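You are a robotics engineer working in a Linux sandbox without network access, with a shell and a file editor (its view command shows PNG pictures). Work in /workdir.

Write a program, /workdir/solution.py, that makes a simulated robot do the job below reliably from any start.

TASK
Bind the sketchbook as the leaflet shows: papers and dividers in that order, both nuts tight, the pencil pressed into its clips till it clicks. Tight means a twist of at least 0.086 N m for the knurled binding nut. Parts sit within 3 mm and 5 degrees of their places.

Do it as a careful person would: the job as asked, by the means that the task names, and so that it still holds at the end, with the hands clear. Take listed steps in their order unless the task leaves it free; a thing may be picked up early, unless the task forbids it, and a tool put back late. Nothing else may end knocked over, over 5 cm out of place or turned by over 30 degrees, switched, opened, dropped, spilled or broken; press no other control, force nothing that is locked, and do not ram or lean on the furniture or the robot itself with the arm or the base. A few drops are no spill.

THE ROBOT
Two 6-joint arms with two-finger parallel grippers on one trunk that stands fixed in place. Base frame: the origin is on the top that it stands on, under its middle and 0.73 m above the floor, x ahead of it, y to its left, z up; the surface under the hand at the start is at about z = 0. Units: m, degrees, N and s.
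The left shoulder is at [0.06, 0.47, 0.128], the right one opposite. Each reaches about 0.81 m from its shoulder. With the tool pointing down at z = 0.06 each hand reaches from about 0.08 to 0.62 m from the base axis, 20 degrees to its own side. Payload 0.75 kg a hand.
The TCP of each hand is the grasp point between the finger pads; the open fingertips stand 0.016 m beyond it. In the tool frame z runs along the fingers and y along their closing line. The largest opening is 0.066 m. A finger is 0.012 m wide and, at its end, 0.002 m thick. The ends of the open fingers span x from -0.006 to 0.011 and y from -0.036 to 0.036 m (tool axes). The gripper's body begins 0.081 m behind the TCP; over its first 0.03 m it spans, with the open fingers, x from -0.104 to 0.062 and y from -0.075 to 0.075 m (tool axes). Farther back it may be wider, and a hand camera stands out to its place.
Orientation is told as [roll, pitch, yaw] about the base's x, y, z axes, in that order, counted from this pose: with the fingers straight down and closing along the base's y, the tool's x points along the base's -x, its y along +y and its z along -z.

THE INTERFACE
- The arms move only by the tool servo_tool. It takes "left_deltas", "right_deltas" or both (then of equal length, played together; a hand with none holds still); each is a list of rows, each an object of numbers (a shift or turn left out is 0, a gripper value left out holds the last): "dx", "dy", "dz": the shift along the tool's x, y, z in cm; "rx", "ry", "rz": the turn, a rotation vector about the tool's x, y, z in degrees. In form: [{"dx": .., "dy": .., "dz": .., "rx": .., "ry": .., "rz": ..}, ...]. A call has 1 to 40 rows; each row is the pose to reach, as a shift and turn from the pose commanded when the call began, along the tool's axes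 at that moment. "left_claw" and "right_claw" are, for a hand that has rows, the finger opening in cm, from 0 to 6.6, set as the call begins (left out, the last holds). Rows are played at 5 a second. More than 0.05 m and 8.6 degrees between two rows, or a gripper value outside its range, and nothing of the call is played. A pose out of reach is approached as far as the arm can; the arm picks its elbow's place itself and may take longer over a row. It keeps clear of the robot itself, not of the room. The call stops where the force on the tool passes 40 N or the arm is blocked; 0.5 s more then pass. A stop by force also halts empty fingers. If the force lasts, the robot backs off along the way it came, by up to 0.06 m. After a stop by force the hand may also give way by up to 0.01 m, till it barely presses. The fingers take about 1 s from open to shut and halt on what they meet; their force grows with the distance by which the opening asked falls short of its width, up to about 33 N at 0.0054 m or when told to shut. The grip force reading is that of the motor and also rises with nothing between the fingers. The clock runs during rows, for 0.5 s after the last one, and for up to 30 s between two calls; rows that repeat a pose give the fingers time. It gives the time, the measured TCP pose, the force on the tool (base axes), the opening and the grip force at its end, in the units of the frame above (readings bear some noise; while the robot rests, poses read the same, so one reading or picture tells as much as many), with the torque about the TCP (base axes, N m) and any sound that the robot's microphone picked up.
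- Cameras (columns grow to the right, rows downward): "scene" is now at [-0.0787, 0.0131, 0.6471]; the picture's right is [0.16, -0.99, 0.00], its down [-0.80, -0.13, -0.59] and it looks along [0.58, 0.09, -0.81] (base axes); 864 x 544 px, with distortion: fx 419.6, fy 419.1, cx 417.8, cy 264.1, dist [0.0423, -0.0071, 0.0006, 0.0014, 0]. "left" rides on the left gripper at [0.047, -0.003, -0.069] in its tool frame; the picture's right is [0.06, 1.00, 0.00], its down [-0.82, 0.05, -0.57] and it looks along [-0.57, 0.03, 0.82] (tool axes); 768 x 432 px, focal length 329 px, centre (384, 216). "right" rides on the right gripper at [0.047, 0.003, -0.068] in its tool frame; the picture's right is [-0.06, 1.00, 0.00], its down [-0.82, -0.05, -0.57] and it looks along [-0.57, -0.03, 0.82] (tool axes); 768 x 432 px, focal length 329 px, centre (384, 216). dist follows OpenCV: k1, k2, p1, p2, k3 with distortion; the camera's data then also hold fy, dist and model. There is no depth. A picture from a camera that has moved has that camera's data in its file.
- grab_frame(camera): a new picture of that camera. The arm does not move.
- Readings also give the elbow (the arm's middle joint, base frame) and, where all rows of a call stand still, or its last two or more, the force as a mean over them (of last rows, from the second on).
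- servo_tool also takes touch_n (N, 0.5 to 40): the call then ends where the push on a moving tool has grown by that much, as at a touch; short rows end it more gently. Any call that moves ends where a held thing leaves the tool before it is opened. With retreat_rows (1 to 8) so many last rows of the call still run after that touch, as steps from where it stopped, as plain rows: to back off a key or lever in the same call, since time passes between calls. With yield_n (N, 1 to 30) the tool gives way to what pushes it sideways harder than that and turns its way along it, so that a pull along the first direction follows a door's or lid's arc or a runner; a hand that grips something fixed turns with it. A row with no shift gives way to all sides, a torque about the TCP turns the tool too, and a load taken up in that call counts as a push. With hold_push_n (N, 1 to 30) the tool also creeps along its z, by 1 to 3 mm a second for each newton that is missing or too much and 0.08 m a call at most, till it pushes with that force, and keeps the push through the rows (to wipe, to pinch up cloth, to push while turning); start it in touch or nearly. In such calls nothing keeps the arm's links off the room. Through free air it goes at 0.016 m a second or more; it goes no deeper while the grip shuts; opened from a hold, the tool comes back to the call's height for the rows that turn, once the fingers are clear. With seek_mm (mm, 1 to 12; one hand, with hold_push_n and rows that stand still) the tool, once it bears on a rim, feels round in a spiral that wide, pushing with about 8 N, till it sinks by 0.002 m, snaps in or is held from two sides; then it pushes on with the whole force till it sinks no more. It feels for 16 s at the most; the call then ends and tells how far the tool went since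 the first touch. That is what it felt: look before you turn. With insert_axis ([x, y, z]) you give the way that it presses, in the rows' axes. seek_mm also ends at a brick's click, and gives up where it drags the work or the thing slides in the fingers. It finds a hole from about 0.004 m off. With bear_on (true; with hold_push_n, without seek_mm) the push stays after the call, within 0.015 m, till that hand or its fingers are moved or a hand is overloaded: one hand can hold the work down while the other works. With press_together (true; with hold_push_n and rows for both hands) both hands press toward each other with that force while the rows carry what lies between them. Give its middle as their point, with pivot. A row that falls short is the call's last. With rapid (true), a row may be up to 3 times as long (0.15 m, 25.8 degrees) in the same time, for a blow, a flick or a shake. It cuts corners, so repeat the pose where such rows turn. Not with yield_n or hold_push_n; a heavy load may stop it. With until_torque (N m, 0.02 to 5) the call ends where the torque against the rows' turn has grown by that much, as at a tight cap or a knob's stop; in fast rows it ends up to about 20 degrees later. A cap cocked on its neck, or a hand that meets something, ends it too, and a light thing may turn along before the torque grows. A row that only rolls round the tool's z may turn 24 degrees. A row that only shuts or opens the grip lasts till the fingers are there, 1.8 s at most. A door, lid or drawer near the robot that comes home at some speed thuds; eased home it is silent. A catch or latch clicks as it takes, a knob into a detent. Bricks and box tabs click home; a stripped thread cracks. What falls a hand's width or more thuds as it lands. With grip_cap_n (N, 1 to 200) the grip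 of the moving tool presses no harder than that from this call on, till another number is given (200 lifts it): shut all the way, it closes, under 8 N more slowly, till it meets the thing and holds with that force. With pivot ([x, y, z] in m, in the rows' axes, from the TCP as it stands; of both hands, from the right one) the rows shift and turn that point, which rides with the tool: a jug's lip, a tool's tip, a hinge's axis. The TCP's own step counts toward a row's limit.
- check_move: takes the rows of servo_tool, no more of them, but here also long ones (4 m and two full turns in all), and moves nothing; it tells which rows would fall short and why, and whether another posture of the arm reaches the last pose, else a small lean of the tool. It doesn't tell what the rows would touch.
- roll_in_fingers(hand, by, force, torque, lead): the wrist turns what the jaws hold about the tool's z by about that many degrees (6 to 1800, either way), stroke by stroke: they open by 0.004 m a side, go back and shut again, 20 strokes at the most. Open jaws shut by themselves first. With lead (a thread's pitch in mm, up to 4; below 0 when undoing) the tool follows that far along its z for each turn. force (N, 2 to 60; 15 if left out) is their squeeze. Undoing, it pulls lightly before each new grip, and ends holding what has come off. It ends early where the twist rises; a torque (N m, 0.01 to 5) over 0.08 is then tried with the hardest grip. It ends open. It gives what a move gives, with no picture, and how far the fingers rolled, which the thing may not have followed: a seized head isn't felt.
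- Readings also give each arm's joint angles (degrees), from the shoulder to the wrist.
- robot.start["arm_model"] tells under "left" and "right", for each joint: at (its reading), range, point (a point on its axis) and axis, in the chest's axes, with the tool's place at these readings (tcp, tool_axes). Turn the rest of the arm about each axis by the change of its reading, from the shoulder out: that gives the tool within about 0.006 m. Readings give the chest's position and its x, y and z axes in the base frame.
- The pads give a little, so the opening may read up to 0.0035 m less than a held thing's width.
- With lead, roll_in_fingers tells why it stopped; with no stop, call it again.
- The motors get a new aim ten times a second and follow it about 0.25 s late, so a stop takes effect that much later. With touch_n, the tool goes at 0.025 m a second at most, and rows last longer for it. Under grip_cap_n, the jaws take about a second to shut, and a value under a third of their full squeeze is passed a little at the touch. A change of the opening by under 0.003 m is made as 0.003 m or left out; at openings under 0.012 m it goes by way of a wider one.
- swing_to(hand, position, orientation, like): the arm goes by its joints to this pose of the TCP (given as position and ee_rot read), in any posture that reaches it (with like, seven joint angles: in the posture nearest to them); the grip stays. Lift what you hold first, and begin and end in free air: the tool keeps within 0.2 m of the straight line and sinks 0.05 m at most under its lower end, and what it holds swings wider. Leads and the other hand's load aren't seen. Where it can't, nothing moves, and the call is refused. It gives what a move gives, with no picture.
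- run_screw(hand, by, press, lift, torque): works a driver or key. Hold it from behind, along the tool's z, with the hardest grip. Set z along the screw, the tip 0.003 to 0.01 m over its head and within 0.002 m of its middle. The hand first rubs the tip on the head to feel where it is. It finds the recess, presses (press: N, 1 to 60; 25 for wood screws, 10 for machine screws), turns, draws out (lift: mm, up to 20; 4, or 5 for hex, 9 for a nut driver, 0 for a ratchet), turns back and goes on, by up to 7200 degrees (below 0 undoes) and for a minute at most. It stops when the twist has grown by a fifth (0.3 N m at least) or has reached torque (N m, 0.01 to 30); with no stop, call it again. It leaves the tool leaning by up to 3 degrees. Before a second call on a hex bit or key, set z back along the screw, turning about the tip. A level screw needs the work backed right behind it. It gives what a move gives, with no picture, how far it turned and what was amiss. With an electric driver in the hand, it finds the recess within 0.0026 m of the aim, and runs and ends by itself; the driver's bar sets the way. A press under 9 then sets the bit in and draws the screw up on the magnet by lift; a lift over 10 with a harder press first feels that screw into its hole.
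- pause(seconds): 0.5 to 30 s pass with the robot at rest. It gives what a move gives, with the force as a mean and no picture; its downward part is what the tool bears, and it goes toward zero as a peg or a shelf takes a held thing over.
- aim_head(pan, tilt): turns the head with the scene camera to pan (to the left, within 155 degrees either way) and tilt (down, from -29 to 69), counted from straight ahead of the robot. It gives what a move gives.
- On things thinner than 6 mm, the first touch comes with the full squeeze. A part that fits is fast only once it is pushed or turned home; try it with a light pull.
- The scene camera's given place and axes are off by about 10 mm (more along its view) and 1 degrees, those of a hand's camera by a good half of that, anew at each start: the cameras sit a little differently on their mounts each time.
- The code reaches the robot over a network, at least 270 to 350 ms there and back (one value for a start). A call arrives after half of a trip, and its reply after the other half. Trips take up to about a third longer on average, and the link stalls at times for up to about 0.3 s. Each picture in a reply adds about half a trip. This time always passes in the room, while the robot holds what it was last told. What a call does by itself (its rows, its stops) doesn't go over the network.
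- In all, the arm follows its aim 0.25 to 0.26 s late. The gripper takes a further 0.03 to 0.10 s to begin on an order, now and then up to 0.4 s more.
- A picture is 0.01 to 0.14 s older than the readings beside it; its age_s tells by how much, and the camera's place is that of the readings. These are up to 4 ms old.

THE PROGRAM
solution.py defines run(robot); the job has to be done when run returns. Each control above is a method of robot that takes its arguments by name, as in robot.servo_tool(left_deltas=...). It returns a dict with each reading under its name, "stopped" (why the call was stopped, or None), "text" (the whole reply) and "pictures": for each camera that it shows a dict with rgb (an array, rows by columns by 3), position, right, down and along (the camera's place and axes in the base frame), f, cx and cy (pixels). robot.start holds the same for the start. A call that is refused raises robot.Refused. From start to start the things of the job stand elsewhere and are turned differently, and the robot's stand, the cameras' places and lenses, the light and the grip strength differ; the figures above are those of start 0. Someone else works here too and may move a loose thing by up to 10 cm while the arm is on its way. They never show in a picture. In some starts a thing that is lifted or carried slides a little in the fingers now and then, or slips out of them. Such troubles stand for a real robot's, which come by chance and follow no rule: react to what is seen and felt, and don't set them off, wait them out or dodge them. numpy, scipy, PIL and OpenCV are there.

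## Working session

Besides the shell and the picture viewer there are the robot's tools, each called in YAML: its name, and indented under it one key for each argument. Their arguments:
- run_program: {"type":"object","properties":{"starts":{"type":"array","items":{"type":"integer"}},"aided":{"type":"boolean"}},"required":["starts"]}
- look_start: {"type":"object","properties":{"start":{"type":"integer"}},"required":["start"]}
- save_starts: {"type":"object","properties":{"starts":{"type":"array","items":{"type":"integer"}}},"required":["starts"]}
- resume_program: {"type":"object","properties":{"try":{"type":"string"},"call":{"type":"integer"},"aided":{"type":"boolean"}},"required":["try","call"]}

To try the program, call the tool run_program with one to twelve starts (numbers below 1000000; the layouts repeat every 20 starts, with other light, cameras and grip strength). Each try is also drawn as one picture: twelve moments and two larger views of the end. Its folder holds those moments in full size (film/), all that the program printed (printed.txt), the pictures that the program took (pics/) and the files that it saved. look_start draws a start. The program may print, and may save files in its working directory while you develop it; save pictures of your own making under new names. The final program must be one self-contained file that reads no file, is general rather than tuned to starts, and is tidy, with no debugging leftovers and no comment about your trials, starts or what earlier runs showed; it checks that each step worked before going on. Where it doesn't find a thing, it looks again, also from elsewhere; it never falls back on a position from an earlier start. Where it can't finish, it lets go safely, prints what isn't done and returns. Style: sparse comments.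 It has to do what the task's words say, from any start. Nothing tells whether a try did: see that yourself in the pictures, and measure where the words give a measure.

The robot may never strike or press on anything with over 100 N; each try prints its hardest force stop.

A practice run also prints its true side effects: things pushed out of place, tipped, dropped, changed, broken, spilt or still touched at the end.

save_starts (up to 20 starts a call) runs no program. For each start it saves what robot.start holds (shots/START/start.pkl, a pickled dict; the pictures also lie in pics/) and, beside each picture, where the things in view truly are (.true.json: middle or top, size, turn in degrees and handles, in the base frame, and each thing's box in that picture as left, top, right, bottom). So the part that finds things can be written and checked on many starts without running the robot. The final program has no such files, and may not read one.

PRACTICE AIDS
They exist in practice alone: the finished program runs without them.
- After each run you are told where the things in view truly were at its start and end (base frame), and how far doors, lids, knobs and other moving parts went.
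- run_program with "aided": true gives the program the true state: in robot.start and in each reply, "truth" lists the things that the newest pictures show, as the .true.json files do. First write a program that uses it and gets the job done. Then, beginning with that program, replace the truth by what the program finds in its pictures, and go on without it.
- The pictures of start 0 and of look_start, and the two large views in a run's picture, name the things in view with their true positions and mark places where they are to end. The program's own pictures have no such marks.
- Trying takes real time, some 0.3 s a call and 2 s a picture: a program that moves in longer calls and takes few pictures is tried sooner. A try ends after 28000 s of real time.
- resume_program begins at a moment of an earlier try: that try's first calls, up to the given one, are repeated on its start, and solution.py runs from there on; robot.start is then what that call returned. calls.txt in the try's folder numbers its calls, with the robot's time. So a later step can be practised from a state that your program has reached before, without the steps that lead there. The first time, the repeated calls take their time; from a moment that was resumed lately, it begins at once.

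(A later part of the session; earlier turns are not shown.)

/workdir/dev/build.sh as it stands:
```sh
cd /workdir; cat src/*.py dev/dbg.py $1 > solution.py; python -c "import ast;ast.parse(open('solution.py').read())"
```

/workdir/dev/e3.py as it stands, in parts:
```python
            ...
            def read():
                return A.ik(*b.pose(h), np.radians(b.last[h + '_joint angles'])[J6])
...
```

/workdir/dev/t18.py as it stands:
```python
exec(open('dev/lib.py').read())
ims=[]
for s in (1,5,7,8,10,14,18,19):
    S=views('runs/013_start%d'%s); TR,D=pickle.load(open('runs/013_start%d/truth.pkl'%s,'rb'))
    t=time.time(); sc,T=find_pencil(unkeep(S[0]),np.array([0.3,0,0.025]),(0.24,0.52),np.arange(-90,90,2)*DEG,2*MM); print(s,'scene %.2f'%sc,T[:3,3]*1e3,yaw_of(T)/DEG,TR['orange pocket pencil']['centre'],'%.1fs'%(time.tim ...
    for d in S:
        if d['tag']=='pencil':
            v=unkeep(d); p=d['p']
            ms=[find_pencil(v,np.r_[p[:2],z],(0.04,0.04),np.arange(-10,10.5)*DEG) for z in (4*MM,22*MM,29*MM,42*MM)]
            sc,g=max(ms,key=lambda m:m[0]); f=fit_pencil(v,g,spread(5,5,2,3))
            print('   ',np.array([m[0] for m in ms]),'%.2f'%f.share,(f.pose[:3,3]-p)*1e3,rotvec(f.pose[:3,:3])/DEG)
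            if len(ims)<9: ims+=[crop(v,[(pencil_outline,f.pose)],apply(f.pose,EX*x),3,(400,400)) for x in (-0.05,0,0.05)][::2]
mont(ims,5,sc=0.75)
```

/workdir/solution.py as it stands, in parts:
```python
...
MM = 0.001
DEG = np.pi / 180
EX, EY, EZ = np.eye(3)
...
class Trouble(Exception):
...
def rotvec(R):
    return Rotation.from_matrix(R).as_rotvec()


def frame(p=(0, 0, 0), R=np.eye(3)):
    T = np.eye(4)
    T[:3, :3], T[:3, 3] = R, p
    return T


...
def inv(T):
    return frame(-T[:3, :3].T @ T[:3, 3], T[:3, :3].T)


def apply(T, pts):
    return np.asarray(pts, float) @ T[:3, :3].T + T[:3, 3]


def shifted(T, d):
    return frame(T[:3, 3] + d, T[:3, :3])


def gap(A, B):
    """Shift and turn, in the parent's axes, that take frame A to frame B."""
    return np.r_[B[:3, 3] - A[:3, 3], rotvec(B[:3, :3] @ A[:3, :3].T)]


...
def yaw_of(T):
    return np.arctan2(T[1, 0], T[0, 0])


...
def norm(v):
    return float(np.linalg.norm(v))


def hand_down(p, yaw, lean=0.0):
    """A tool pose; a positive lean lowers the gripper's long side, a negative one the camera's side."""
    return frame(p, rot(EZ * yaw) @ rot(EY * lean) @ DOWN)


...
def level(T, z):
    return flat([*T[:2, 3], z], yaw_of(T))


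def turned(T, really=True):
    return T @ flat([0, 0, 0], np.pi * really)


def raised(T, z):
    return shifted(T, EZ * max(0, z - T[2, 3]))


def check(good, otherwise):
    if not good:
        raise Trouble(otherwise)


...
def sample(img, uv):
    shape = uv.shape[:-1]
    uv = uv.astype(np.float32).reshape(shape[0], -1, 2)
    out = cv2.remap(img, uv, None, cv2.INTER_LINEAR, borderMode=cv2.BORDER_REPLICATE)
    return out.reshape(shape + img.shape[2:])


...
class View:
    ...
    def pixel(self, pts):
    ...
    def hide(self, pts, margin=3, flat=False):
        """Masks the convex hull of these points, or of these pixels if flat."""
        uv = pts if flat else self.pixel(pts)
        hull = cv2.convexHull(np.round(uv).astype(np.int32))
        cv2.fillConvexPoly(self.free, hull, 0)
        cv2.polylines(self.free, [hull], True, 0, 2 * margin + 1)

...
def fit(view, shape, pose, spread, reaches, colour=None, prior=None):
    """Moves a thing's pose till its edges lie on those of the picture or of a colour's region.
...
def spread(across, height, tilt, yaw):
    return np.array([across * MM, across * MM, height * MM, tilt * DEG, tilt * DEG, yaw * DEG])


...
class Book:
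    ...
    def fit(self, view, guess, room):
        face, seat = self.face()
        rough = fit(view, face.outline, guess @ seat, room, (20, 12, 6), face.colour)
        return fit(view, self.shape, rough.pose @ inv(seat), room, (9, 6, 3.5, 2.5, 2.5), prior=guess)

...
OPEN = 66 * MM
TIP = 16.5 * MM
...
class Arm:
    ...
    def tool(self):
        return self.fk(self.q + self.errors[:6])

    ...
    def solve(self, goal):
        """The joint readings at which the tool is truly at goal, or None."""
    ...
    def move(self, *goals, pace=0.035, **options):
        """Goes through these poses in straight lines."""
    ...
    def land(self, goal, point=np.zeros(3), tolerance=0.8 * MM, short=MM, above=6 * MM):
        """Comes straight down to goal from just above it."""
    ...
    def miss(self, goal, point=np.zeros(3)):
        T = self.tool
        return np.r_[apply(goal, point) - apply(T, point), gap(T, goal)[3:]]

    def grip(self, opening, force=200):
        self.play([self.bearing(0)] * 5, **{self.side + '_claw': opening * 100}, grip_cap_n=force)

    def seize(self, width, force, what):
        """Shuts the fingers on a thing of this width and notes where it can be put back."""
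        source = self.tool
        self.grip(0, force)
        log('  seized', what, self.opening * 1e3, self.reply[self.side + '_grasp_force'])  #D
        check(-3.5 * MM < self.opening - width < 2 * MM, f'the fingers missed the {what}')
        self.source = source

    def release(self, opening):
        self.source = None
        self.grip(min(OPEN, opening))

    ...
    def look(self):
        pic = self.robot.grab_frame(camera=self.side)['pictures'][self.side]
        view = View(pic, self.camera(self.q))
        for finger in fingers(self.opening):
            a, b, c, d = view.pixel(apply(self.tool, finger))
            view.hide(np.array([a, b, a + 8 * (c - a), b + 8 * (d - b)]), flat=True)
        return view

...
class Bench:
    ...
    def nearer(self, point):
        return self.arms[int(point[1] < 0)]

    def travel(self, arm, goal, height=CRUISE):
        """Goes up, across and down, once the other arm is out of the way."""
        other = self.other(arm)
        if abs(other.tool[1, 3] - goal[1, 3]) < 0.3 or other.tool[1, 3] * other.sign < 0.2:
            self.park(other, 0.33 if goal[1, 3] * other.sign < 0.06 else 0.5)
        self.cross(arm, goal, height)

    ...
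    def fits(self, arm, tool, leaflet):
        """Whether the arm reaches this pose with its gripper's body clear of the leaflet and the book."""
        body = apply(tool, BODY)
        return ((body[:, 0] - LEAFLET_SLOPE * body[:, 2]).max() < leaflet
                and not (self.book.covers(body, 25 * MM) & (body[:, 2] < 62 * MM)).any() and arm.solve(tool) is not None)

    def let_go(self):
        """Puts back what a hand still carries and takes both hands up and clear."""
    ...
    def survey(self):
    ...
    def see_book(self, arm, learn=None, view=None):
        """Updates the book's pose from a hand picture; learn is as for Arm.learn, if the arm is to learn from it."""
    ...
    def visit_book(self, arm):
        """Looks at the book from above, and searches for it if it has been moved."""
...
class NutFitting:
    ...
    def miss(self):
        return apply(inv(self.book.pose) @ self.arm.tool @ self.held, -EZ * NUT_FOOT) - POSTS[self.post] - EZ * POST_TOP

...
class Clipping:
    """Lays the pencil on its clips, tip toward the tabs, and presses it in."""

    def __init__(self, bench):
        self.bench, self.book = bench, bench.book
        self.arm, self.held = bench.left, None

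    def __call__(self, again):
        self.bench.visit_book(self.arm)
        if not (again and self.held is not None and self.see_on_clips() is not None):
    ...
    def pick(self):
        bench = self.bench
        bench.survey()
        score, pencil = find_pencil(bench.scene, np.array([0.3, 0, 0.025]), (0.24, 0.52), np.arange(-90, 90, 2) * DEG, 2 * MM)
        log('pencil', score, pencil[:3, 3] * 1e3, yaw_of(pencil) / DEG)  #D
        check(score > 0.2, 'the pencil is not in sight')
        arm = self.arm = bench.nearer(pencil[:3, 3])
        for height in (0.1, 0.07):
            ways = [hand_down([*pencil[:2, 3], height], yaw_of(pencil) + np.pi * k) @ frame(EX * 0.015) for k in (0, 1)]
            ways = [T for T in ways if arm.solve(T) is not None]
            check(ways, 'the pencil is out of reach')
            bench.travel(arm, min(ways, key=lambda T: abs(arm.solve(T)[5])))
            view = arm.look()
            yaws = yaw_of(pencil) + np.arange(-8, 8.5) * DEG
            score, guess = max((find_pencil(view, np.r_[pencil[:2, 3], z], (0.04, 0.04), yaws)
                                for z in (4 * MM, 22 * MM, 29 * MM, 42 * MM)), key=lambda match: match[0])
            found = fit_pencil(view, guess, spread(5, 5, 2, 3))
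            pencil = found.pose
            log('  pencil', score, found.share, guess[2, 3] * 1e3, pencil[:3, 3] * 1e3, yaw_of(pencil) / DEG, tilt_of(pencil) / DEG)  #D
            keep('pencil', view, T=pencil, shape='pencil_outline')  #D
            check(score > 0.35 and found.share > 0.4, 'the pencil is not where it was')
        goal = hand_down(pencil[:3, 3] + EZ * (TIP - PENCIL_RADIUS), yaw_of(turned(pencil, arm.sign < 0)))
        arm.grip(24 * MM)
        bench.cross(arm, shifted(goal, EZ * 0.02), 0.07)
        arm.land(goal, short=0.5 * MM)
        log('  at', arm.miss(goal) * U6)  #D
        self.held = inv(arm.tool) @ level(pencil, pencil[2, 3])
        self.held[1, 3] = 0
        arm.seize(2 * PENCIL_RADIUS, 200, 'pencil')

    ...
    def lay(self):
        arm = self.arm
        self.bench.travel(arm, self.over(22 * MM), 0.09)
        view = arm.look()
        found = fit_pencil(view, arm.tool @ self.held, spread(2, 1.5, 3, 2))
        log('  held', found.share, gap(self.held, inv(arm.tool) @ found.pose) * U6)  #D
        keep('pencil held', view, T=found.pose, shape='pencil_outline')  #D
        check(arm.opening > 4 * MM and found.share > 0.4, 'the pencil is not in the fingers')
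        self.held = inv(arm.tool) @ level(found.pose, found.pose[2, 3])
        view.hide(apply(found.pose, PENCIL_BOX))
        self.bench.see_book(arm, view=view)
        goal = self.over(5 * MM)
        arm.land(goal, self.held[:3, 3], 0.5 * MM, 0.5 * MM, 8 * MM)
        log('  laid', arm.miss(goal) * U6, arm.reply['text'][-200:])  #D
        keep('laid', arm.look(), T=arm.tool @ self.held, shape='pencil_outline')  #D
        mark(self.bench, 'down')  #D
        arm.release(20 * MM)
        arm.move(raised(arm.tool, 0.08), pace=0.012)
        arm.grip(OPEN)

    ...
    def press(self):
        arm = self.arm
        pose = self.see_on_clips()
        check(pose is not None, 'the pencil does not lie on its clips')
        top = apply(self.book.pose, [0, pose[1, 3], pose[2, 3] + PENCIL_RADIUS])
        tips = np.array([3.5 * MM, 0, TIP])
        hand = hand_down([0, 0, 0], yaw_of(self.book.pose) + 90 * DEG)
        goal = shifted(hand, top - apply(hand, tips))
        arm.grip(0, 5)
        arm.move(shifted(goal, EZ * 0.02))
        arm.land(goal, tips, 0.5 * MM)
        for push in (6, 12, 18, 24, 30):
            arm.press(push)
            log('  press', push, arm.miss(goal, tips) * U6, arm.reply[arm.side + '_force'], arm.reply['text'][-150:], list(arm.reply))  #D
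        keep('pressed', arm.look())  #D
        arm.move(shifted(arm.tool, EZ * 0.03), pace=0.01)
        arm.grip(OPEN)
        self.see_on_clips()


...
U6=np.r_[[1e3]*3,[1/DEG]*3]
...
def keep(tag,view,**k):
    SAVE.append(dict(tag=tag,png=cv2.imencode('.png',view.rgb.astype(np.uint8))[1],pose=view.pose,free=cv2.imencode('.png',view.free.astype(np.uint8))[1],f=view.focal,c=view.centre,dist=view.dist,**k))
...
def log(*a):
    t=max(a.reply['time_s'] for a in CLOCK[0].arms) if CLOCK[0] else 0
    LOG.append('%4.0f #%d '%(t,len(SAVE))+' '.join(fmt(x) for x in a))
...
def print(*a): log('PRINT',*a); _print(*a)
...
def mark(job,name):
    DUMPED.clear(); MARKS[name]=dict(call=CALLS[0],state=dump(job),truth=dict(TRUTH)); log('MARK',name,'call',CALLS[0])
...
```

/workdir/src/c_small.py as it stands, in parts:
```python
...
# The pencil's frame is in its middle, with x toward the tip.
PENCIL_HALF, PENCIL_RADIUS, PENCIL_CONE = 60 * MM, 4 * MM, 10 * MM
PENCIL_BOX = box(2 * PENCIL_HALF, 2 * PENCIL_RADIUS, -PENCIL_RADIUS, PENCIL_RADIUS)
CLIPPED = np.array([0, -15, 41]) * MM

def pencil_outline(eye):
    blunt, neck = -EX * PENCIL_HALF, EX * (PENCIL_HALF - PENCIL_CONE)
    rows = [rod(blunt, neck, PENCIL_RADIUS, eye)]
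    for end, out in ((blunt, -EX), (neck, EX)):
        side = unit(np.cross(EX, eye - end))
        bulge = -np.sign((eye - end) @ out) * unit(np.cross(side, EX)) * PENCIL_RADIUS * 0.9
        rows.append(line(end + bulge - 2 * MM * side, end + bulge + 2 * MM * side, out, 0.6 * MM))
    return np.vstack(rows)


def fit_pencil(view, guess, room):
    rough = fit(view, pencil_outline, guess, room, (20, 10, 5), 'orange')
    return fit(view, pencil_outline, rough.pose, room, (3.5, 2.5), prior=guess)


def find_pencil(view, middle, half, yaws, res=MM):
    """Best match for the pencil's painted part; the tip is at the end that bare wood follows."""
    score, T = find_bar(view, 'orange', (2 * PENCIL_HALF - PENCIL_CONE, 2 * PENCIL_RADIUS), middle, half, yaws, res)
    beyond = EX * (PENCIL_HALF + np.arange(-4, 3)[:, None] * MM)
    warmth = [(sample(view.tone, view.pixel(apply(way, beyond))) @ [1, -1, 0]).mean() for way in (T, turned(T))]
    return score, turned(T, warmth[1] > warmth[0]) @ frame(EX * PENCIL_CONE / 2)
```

```bash
cd /workdir; python - <<'E'
def sub(f,a,b):
    s=open(f).read(); assert s.count(a)==1,(f,a,s.count(a)); open(f,'w').write(s.replace(a,b))
sub('src/c_small.py','60 * MM, 4 * MM, 10 * MM','60 * MM, 4 * MM, 13.5 * MM')
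sub('src/c_small.py','''    beyond = EX * (PENCIL_HALF + np.arange(-4, 3)[:, None] * MM)
    warmth = [(sample(view.tone, view.pixel(apply(way, beyond))) @ [1, -1, 0]).mean() for way in (T, turned(T))]
    return score, turned(T, warmth[1] > warmth[0]) @ frame(EX * PENCIL_CONE / 2)''','''    beyond = EX * (PENCIL_HALF - PENCIL_CONE / 2 + np.arange(1, 11)[:, None] * MM)
    wood = [(np.linalg.norm(sample(view.tone, view.pixel(apply(way, beyond)))[:, :2] - [0.18, -0.33], axis=1) < 0.15).sum()
            for way in (T, turned(T))]
    return score, turned(T, wood[1] > wood[0]) @ frame(EX * PENCIL_CONE / 2)''')
sub('src/c_small.py','''def fit_pencil(view, guess, room):
    rough = fit(view, pencil_outline, guess, room, (20, 10, 5), 'orange')''','''def fit_pencil(view, guess, room):
    rough = fit(view, pencil_outline, guess, room, (14, 9, 5), 'orange')''')
E
cat > src/h_pencil.py <<'E'


class Clipping:
    """Lays the pencil on its clips, tip toward the tabs, and presses it in."""

    def __init__(self, bench):
        self.bench, self.book = bench, bench.book
        self.arm, self.held = bench.left, None

    def __call__(self, again):
        lies = self.see_on_book() if self.held is not None else None
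        if lies is None:
            self.bench.visit_book(self.arm)
        for _ in range(4):
            if lies is not None and np.all(np.abs(lies[:3, 3] - CLIPPED)[:2] < 1.8 * MM) and abs(yaw_of(lies)) < 3 * DEG:
                mark(self.bench, 'laid')  #D
                return self.press(lies)
            self.pick(self.find() if lies is None else self.book.pose @ lies)
            self.lay()
            lies = self.see_on_book()
        raise Trouble('the pencil does not lie on its clips')

    def look_across(self, pencil):
        """A picture in which the pencil runs from side to side, so that both its ends show."""
        bench, arm = self.bench, self.arm
        ways = [hand_down([*pencil[:2, 3], 0.105], yaw_of(pencil) + k * 90 * DEG) @ frame(EX * 0.01) for k in (1, -1)]
        ways = [T for T in ways if bench.fits(arm, T, bench.leaflet)]
        check(ways, 'the pencil is out of reach')
        bench.travel(arm, min(ways, key=lambda T: abs(arm.solve(T)[5])))
        return arm.look()

    def find(self):
        bench = self.bench
        bench.survey()
        score, pencil = find_pencil(bench.scene, np.array([0.3, 0, 0.025]), (0.24, 0.52), np.arange(-90, 90, 2) * DEG, 2 * MM)
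        log('pencil', score, pencil[:3, 3] * 1e3, yaw_of(pencil) / DEG)  #D
        check(score > 0.3, 'the pencil is not in sight')
        self.arm = bench.nearer(pencil[:3, 3])
        view, yaws = self.look_across(pencil), yaw_of(pencil) + np.arange(-8, 8.5) * DEG
        score, guess = max((find_pencil(view, np.r_[pencil[:2, 3], z * MM], (0.04, 0.04), yaws) for z in (4, 13, 22, 29, 42)),
                           key=lambda match: match[0])
        found = fit_pencil(view, guess, spread(8, 10, 2, 3))
        log('  pencil', score, found.share, guess[2, 3] * 1e3, found.pose[:3, 3] * 1e3, rotvec(found.pose[:3, :3]) / DEG)  #D
        keep('pencil', view, T=found.pose, shape='pencil_outline')  #D
        check(score > 0.3 and found.share > 0.4, 'the pencil is not where it was')
        return level(found.pose, max(found.pose[2, 3], PENCIL_RADIUS))

    def pick(self, pencil):
        arm = self.arm

        def grip_pose():
            below = min(4.5 * MM, pencil[2, 3] - 0.5 * MM)
            return hand_down(pencil[:3, 3] + EZ * (TIP - below), yaw_of(turned(pencil, arm.sign < 0)))
        self.bench.travel(arm, shifted(grip_pose(), EZ * 0.028))
        view = arm.look()
        found = fit_pencil(view, pencil, spread(3, 0.5, 0.5, 3))
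        log('  along', found.share, gap(pencil, found.pose) * U6)  #D
        keep('pencil', view, T=found.pose, shape='pencil_outline')  #D
        check(found.share > 0.5, 'the pencil is not where it was')
        pencil = level(found.pose, pencil[2, 3])
        arm.grip(20 * MM)
        arm.land(grip_pose(), short=0.5 * MM)
        log('  at', arm.miss(grip_pose()) * U6)  #D
        self.held = inv(arm.tool) @ pencil
        self.held[1, 3] = 0
        arm.seize(2 * PENCIL_RADIUS, 200, 'pencil')

    def over(self, z):
        return self.book.pose @ frame(CLIPPED + EZ * z) @ inv(self.held)

    def lay(self):
        arm = self.arm
        self.bench.travel(arm, self.over(25 * MM), 0.08)
        view = arm.look()
        found = fit_pencil(view, arm.tool @ self.held, spread(1, 1.5, 2, 2))
        log('  held', found.share, gap(self.held, inv(arm.tool) @ found.pose) * U6)  #D
        keep('pencil held', view, T=found.pose, shape='pencil_outline')  #D
        check(arm.opening > 4 * MM and found.share > 0.4, 'the pencil is not in the fingers')
        view.hide(apply(found.pose, PENCIL_BOX))
        self.bench.see_book(arm, view=view)
        goal = self.over(5 * MM)
        arm.land(goal, self.held[:3, 3], 0.5 * MM, 0.5 * MM, 8 * MM)
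        log('  laid', arm.miss(goal) * U6, arm.reply['text'][-200:])  #D
        keep('laid', arm.look(), T=arm.tool @ self.held, shape='pencil_outline')  #D
        mark(self.bench, 'down')  #D
        arm.release(18 * MM)
        arm.move(raised(arm.tool, 0.085), pace=0.012)
        arm.grip(OPEN)

    def see_on_book(self):
        """The pencil's pose in the book's frame if it lies about along its clips; else None."""
        view = self.look_across(self.book.pose @ frame(CLIPPED))
        self.bench.see_book(self.arm, view=view)
        wish = self.book.pose @ frame(CLIPPED + EZ * 3 * MM)
        score, guess = find_pencil(view, wish[:3, 3], (0.025, 0.025), yaw_of(wish) + np.arange(-10, 10.5) * DEG)
        found = fit_pencil(view, guess, spread(3, 4, 3, 2))
        pose = inv(self.book.pose) @ found.pose
        log('  on book', score, found.share, pose[:3, 3] * 1e3, rotvec(pose[:3, :3]) / DEG)  #D
        keep('on book', view, T=found.pose, shape='pencil_outline')  #D
        return level(pose, pose[2, 3]) if score > 0.3 and found.share > 0.4 else None

    def press(self, lies):
        arm = self.arm
        top = apply(self.book.pose, [0, CLIPPED[1], lies[2, 3] + PENCIL_RADIUS])
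        tips = np.array([3.5 * MM, 0, TIP])
        hand = frame([0, 0, 0], arm.tool[:3, :3])
        goal = shifted(hand, top - apply(hand, tips))
        arm.grip(0, 5)
        arm.land(goal, tips, 0.5 * MM)
        for push in (6, 12, 18, 24, 30):
            arm.press(push)
            log('  press', push, arm.miss(goal, tips) * U6, arm.reply[arm.side + '_force'], arm.reply['text'][-150:], list(arm.reply)[-6:])  #D
        keep('pressed', arm.look())  #D
        arm.move(shifted(arm.tool, EZ * 0.03), pace=0.01)
        arm.grip(OPEN)
        self.see_on_book()
E
python dev/t18.py | head -30; cat > dev/x6.py <<'E'
def steps(bench,_s=steps):
    s=_s(bench); return s[:1]+s[8:10]
def work(bench,todo):
    for k,(name,step) in enumerate(todo):
        for attempt in range(3):
            try: step(attempt>0); mark(bench,name); break
            except (Trouble,bench.robot.Refused) as t: print(f'{name}: {t}'); bench.let_go()
        else: return todo[k:]
    return []
E
sh dev/build.sh; python -m pyflakes solution.py 2>&1 | head
```

```text
1 scene 0.87 [412.75 247.76  25.  ] -2.0 [0.395, 0.232, 0.029] 0.6s
    [0.56 0.62 0.66 0.65] 0.95 [0.58 3.79 2.53] [ 0.08  1.74 -2.85]
    [0.59 0.62 0.66 0.63] 0.96 [0.5  3.54 3.59] [ 0.08  2.4  -2.8 ]
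5 scene 0.86 [446.71 256.71  25.  ] 6.0 [0.418, 0.253, 0.029] 0.6s
    [0.65 0.69 0.71 0.7 ] 1.00 [-6.43  5.23  1.87] [-0.01  0.42  5.75]
    [0.63 0.66 0.68 0.66] 1.00 [-8.3   5.02  3.74] [0.04 0.17 5.72]
7 scene 0.91 [410.75  98.    25.  ] 0.0 [0.405, 0.08, 0.029] 0.6s
    [0.61 0.65 0.66 0.68] 0.96 [-4.48  1.5   3.4 ] [-0.   -0.43 -0.73]
    [0.6  0.63 0.67 0.67] 0.96 [-7.06  1.27  5.  ] [ 0.01 -1.   -0.78]
8 scene 0.87 [396.75  80.    25.  ] 0.0 [0.394, 0.081, 0.029] 0.6s
    [0.56 0.61 0.63 0.6 ] 1.00 [1.11 3.88 0.35] [ 0.01  1.4  -0.14]
    [0.58 0.61 0.62 0.59] 1.00 [0.87 4.08 2.17] [ 0.01  2.37 -0.11]
10 scene 0.85 [368.73 225.53  25.  ] -4.0 [0.355, 0.222, 0.029] 0.6s
    [0.48 0.53 0.55 0.56] 0.99 [-7.92  4.96  3.19] [-0.03 -0.49 -4.11]
    [0.51 0.54 0.57 0.56] 0.99 [-3.89  4.63  1.72] [ 0.04  2.64 -3.67]
14 scene 0.85 [416.75 274.    25.  ] 0.0 [0.412, 0.262, 0.029] 0.6s
    [0.47 0.48 0.49 0.51] 0.99 [-4.36  1.94  3.54] [-0.   -1.11 -0.46]
    [0.53 0.55 0.55 0.56] 0.96 [-7.11  1.78  5.13] [ 0.02 -1.44 -0.59]
18 scene 0.87 [352.73 221.53  25.  ] -4.0 [0.366, 0.225, 0.029] 0.6s
    [0.65 0.7  0.71 0.71] 0.99 [-0.84  1.6   0.45] [ 0.05  0.34 -3.43]
    [0.64 0.67 0.7  0.68] 0.93 [0.49 1.31 1.2 ] [ 0.07  2.28 -3.33]
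19 scene 0.82 [386.73 158.47  25.  ] 4.0 [0.371, 0.163, 0.029] 0.6s
    [0.49 0.54 0.56 0.55] 0.97 [-0.91  4.5  -1.1 ] [-0.13  2.19  1.32]
    [0.55 0.59 0.63 0.58] 0.98 [-1.22  4.14  0.13] [-0.06  2.32  1.24]
python3.13: No module named pyflakes
```

run_program:
  starts: [2,1]

```text
start 2: the program ran to its end; ended at 642 s after 346 calls; force stops 1, the hardest at 40 N; side effects: none; picture: runs/028_start2/film.png
truly, at the start (base frame, m): back cover middle [0.319, -0.018, 0.025], turned -166.0 degrees; white paper block middle [0.344, 0.305, 0.03], turned -90.0 degrees; red divider card middle [0.32, -0.248, 0.027], turned -95.0 degrees; brown paper block middle [0.431, 0.305, 0.03], turned -90.0 degrees; yellow divider card middle [0.233, -0.24, 0.027], turned -95.0 degrees; black paper block middle [0.257, 0.305, 0.03], turned -90.0 degrees; front cover middle [0.407, -0.256, 0.033], turned -95.0 degrees; walnut spine strip middle [0.332, -0.124, 0.028], turned -5.0 degrees; knurled binding nut middle [0.245, 0.18, 0.025], turned -90.0 degrees; knurled binding nut middle [0.3, 0.18, 0.025], turned -90.0 degrees; orange pocket pencil middle [0.405, 0.18, 0.029], turned 0.0 degrees; cover parts board middle [0.328, -0.22, 0.016], turned -95.0 degrees; paper parts board middle [0.35, 0.275, 0.016], turned -90.0 degrees; leaflet middle [0.618, -0.011, 0.133], turned -90.0 degrees
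truly, at the end (base frame, m): back cover middle [0.223, 0.019, 0.025], turned -91.0 degrees; white paper block middle [0.223, 0.018, 0.008], turned -90.0 degrees; red divider card middle [0.223, 0.014, 0.013], turned -90.0 degrees; brown paper block middle [0.223, 0.018, 0.018], turned -90.0 degrees; yellow divider card middle [0.222, 0.014, 0.023], turned -90.0 degrees; black paper block middle [0.223, 0.019, 0.028], turned -91.0 degrees; front cover middle [0.407, -0.256, 0.033], turned -95.0 degrees; walnut spine strip middle [0.332, -0.124, 0.028], turned -5.0 degrees; knurled binding nut middle [0.245, 0.18, 0.025], turned -90.0 degrees; knurled binding nut middle [0.3, 0.18, 0.025], turned -90.0 degrees; orange pocket pencil middle [0.405, 0.18, 0.029], turned 0.0 degrees; paper parts board middle [0.35, 0.275, 0.016], turned -90.0 degrees; cover parts board middle [0.328, -0.22, 0.016], turned -95.0 degrees
stacking the yellow divider: the yellow divider does not lie flat on the stack
stacking the yellow divider: the left arm was stopped: stopped in row 5 (left hand): the force on the tool passed its limit at 40 N (the readings are from after the stop); the commanded pose is now the measured one
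stacking the black block: the black block does not lie flat on the stack
stacking the black block: the black block does not lie still
stacking the black block: the black block does not lie still
stacking the black block: the black block does not lie still
stacking the black block: the black block does not lie still
not done: stacking the black block, stacking the front cover, stacking the spine strip, fitting the left nut, fitting the right nut, tightening the left nut, tightening the right nut, clipping the pencil in

start 1: the program ran to its end; ended at 1614 s after 816 calls; force stops 0; side effects: none; picture: runs/028_start1/film.png
truly, at the start (base frame, m): back cover middle [0.324, 0.071, 0.025], turned -86.0 degrees; white paper block middle [0.342, 0.359, 0.03], turned -92.0 degrees; red divider card middle [0.361, -0.192, 0.027], turned -87.0 degrees; brown paper block middle [0.429, 0.355, 0.03], turned -92.0 degrees; yellow divider card middle [0.274, -0.196, 0.027], turned -87.0 degrees; black paper block middle [0.255, 0.362, 0.03], turned -92.0 degrees; front cover middle [0.448, -0.189, 0.033], turned -87.0 degrees; walnut spine strip middle [0.356, -0.068, 0.028], turned 3.0 degrees; knurled binding nut middle [0.238, 0.238, 0.025], turned -92.0 degrees; knurled binding nut middle [0.426, 0.196, 0.009], turned 52.0 degrees; orange pocket pencil middle [0.398, 0.232, 0.029], turned -2.0 degrees; cover parts board middle [0.366, -0.163, 0.016], turned -87.0 degrees; paper parts board middle [0.347, 0.329, 0.016], turned -92.0 degrees; leaflet middle [0.619, 0.09, 0.133], turned -90.0 degrees
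truly, at the end (base frame, m): back cover middle [0.175, 0.001, 0.025], turned -90.0 degrees; white paper block middle [0.176, 0.001, 0.008], turned -90.0 degrees; red divider card middle [0.176, -0.003, 0.013], turned -90.0 degrees; brown paper block middle [0.175, 0.001, 0.018], turned -90.0 degrees; yellow divider card middle [0.174, -0.003, 0.023], turned -90.0 degrees; black paper block middle [0.174, 0.001, 0.028], turned -90.0 degrees; front cover middle [0.175, 0.0, 0.039], turned -90.0 degrees; walnut spine strip middle [0.194, 0.0, 0.038], turned 90.0 degrees; knurled binding nut middle [0.195, 0.065, 0.05], turned -118.0 degrees; knurled binding nut middle [0.123, 0.201, 0.007], turned -136.0 degrees; orange pocket pencil middle [0.398, 0.232, 0.029], turned -2.0 degrees; paper parts board middle [0.347, 0.329, 0.016], turned -92.0 degrees; cover parts board middle [0.366, -0.163, 0.016], turned -87.0 degrees
stacking the yellow divider: the yellow divider does not lie flat on the stack
fitting the left nut: the nut does not go onto its post
fitting the left nut: the nut does not go onto its post
fitting the left nut: the nut does not sit on its post
fitting the left nut: the posts are not where they were
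fitting the left nut: the posts are not where they were
not done: fitting the left nut, fitting the right nut, tightening the left nut, tightening the right nut, clipping the pencil in
```

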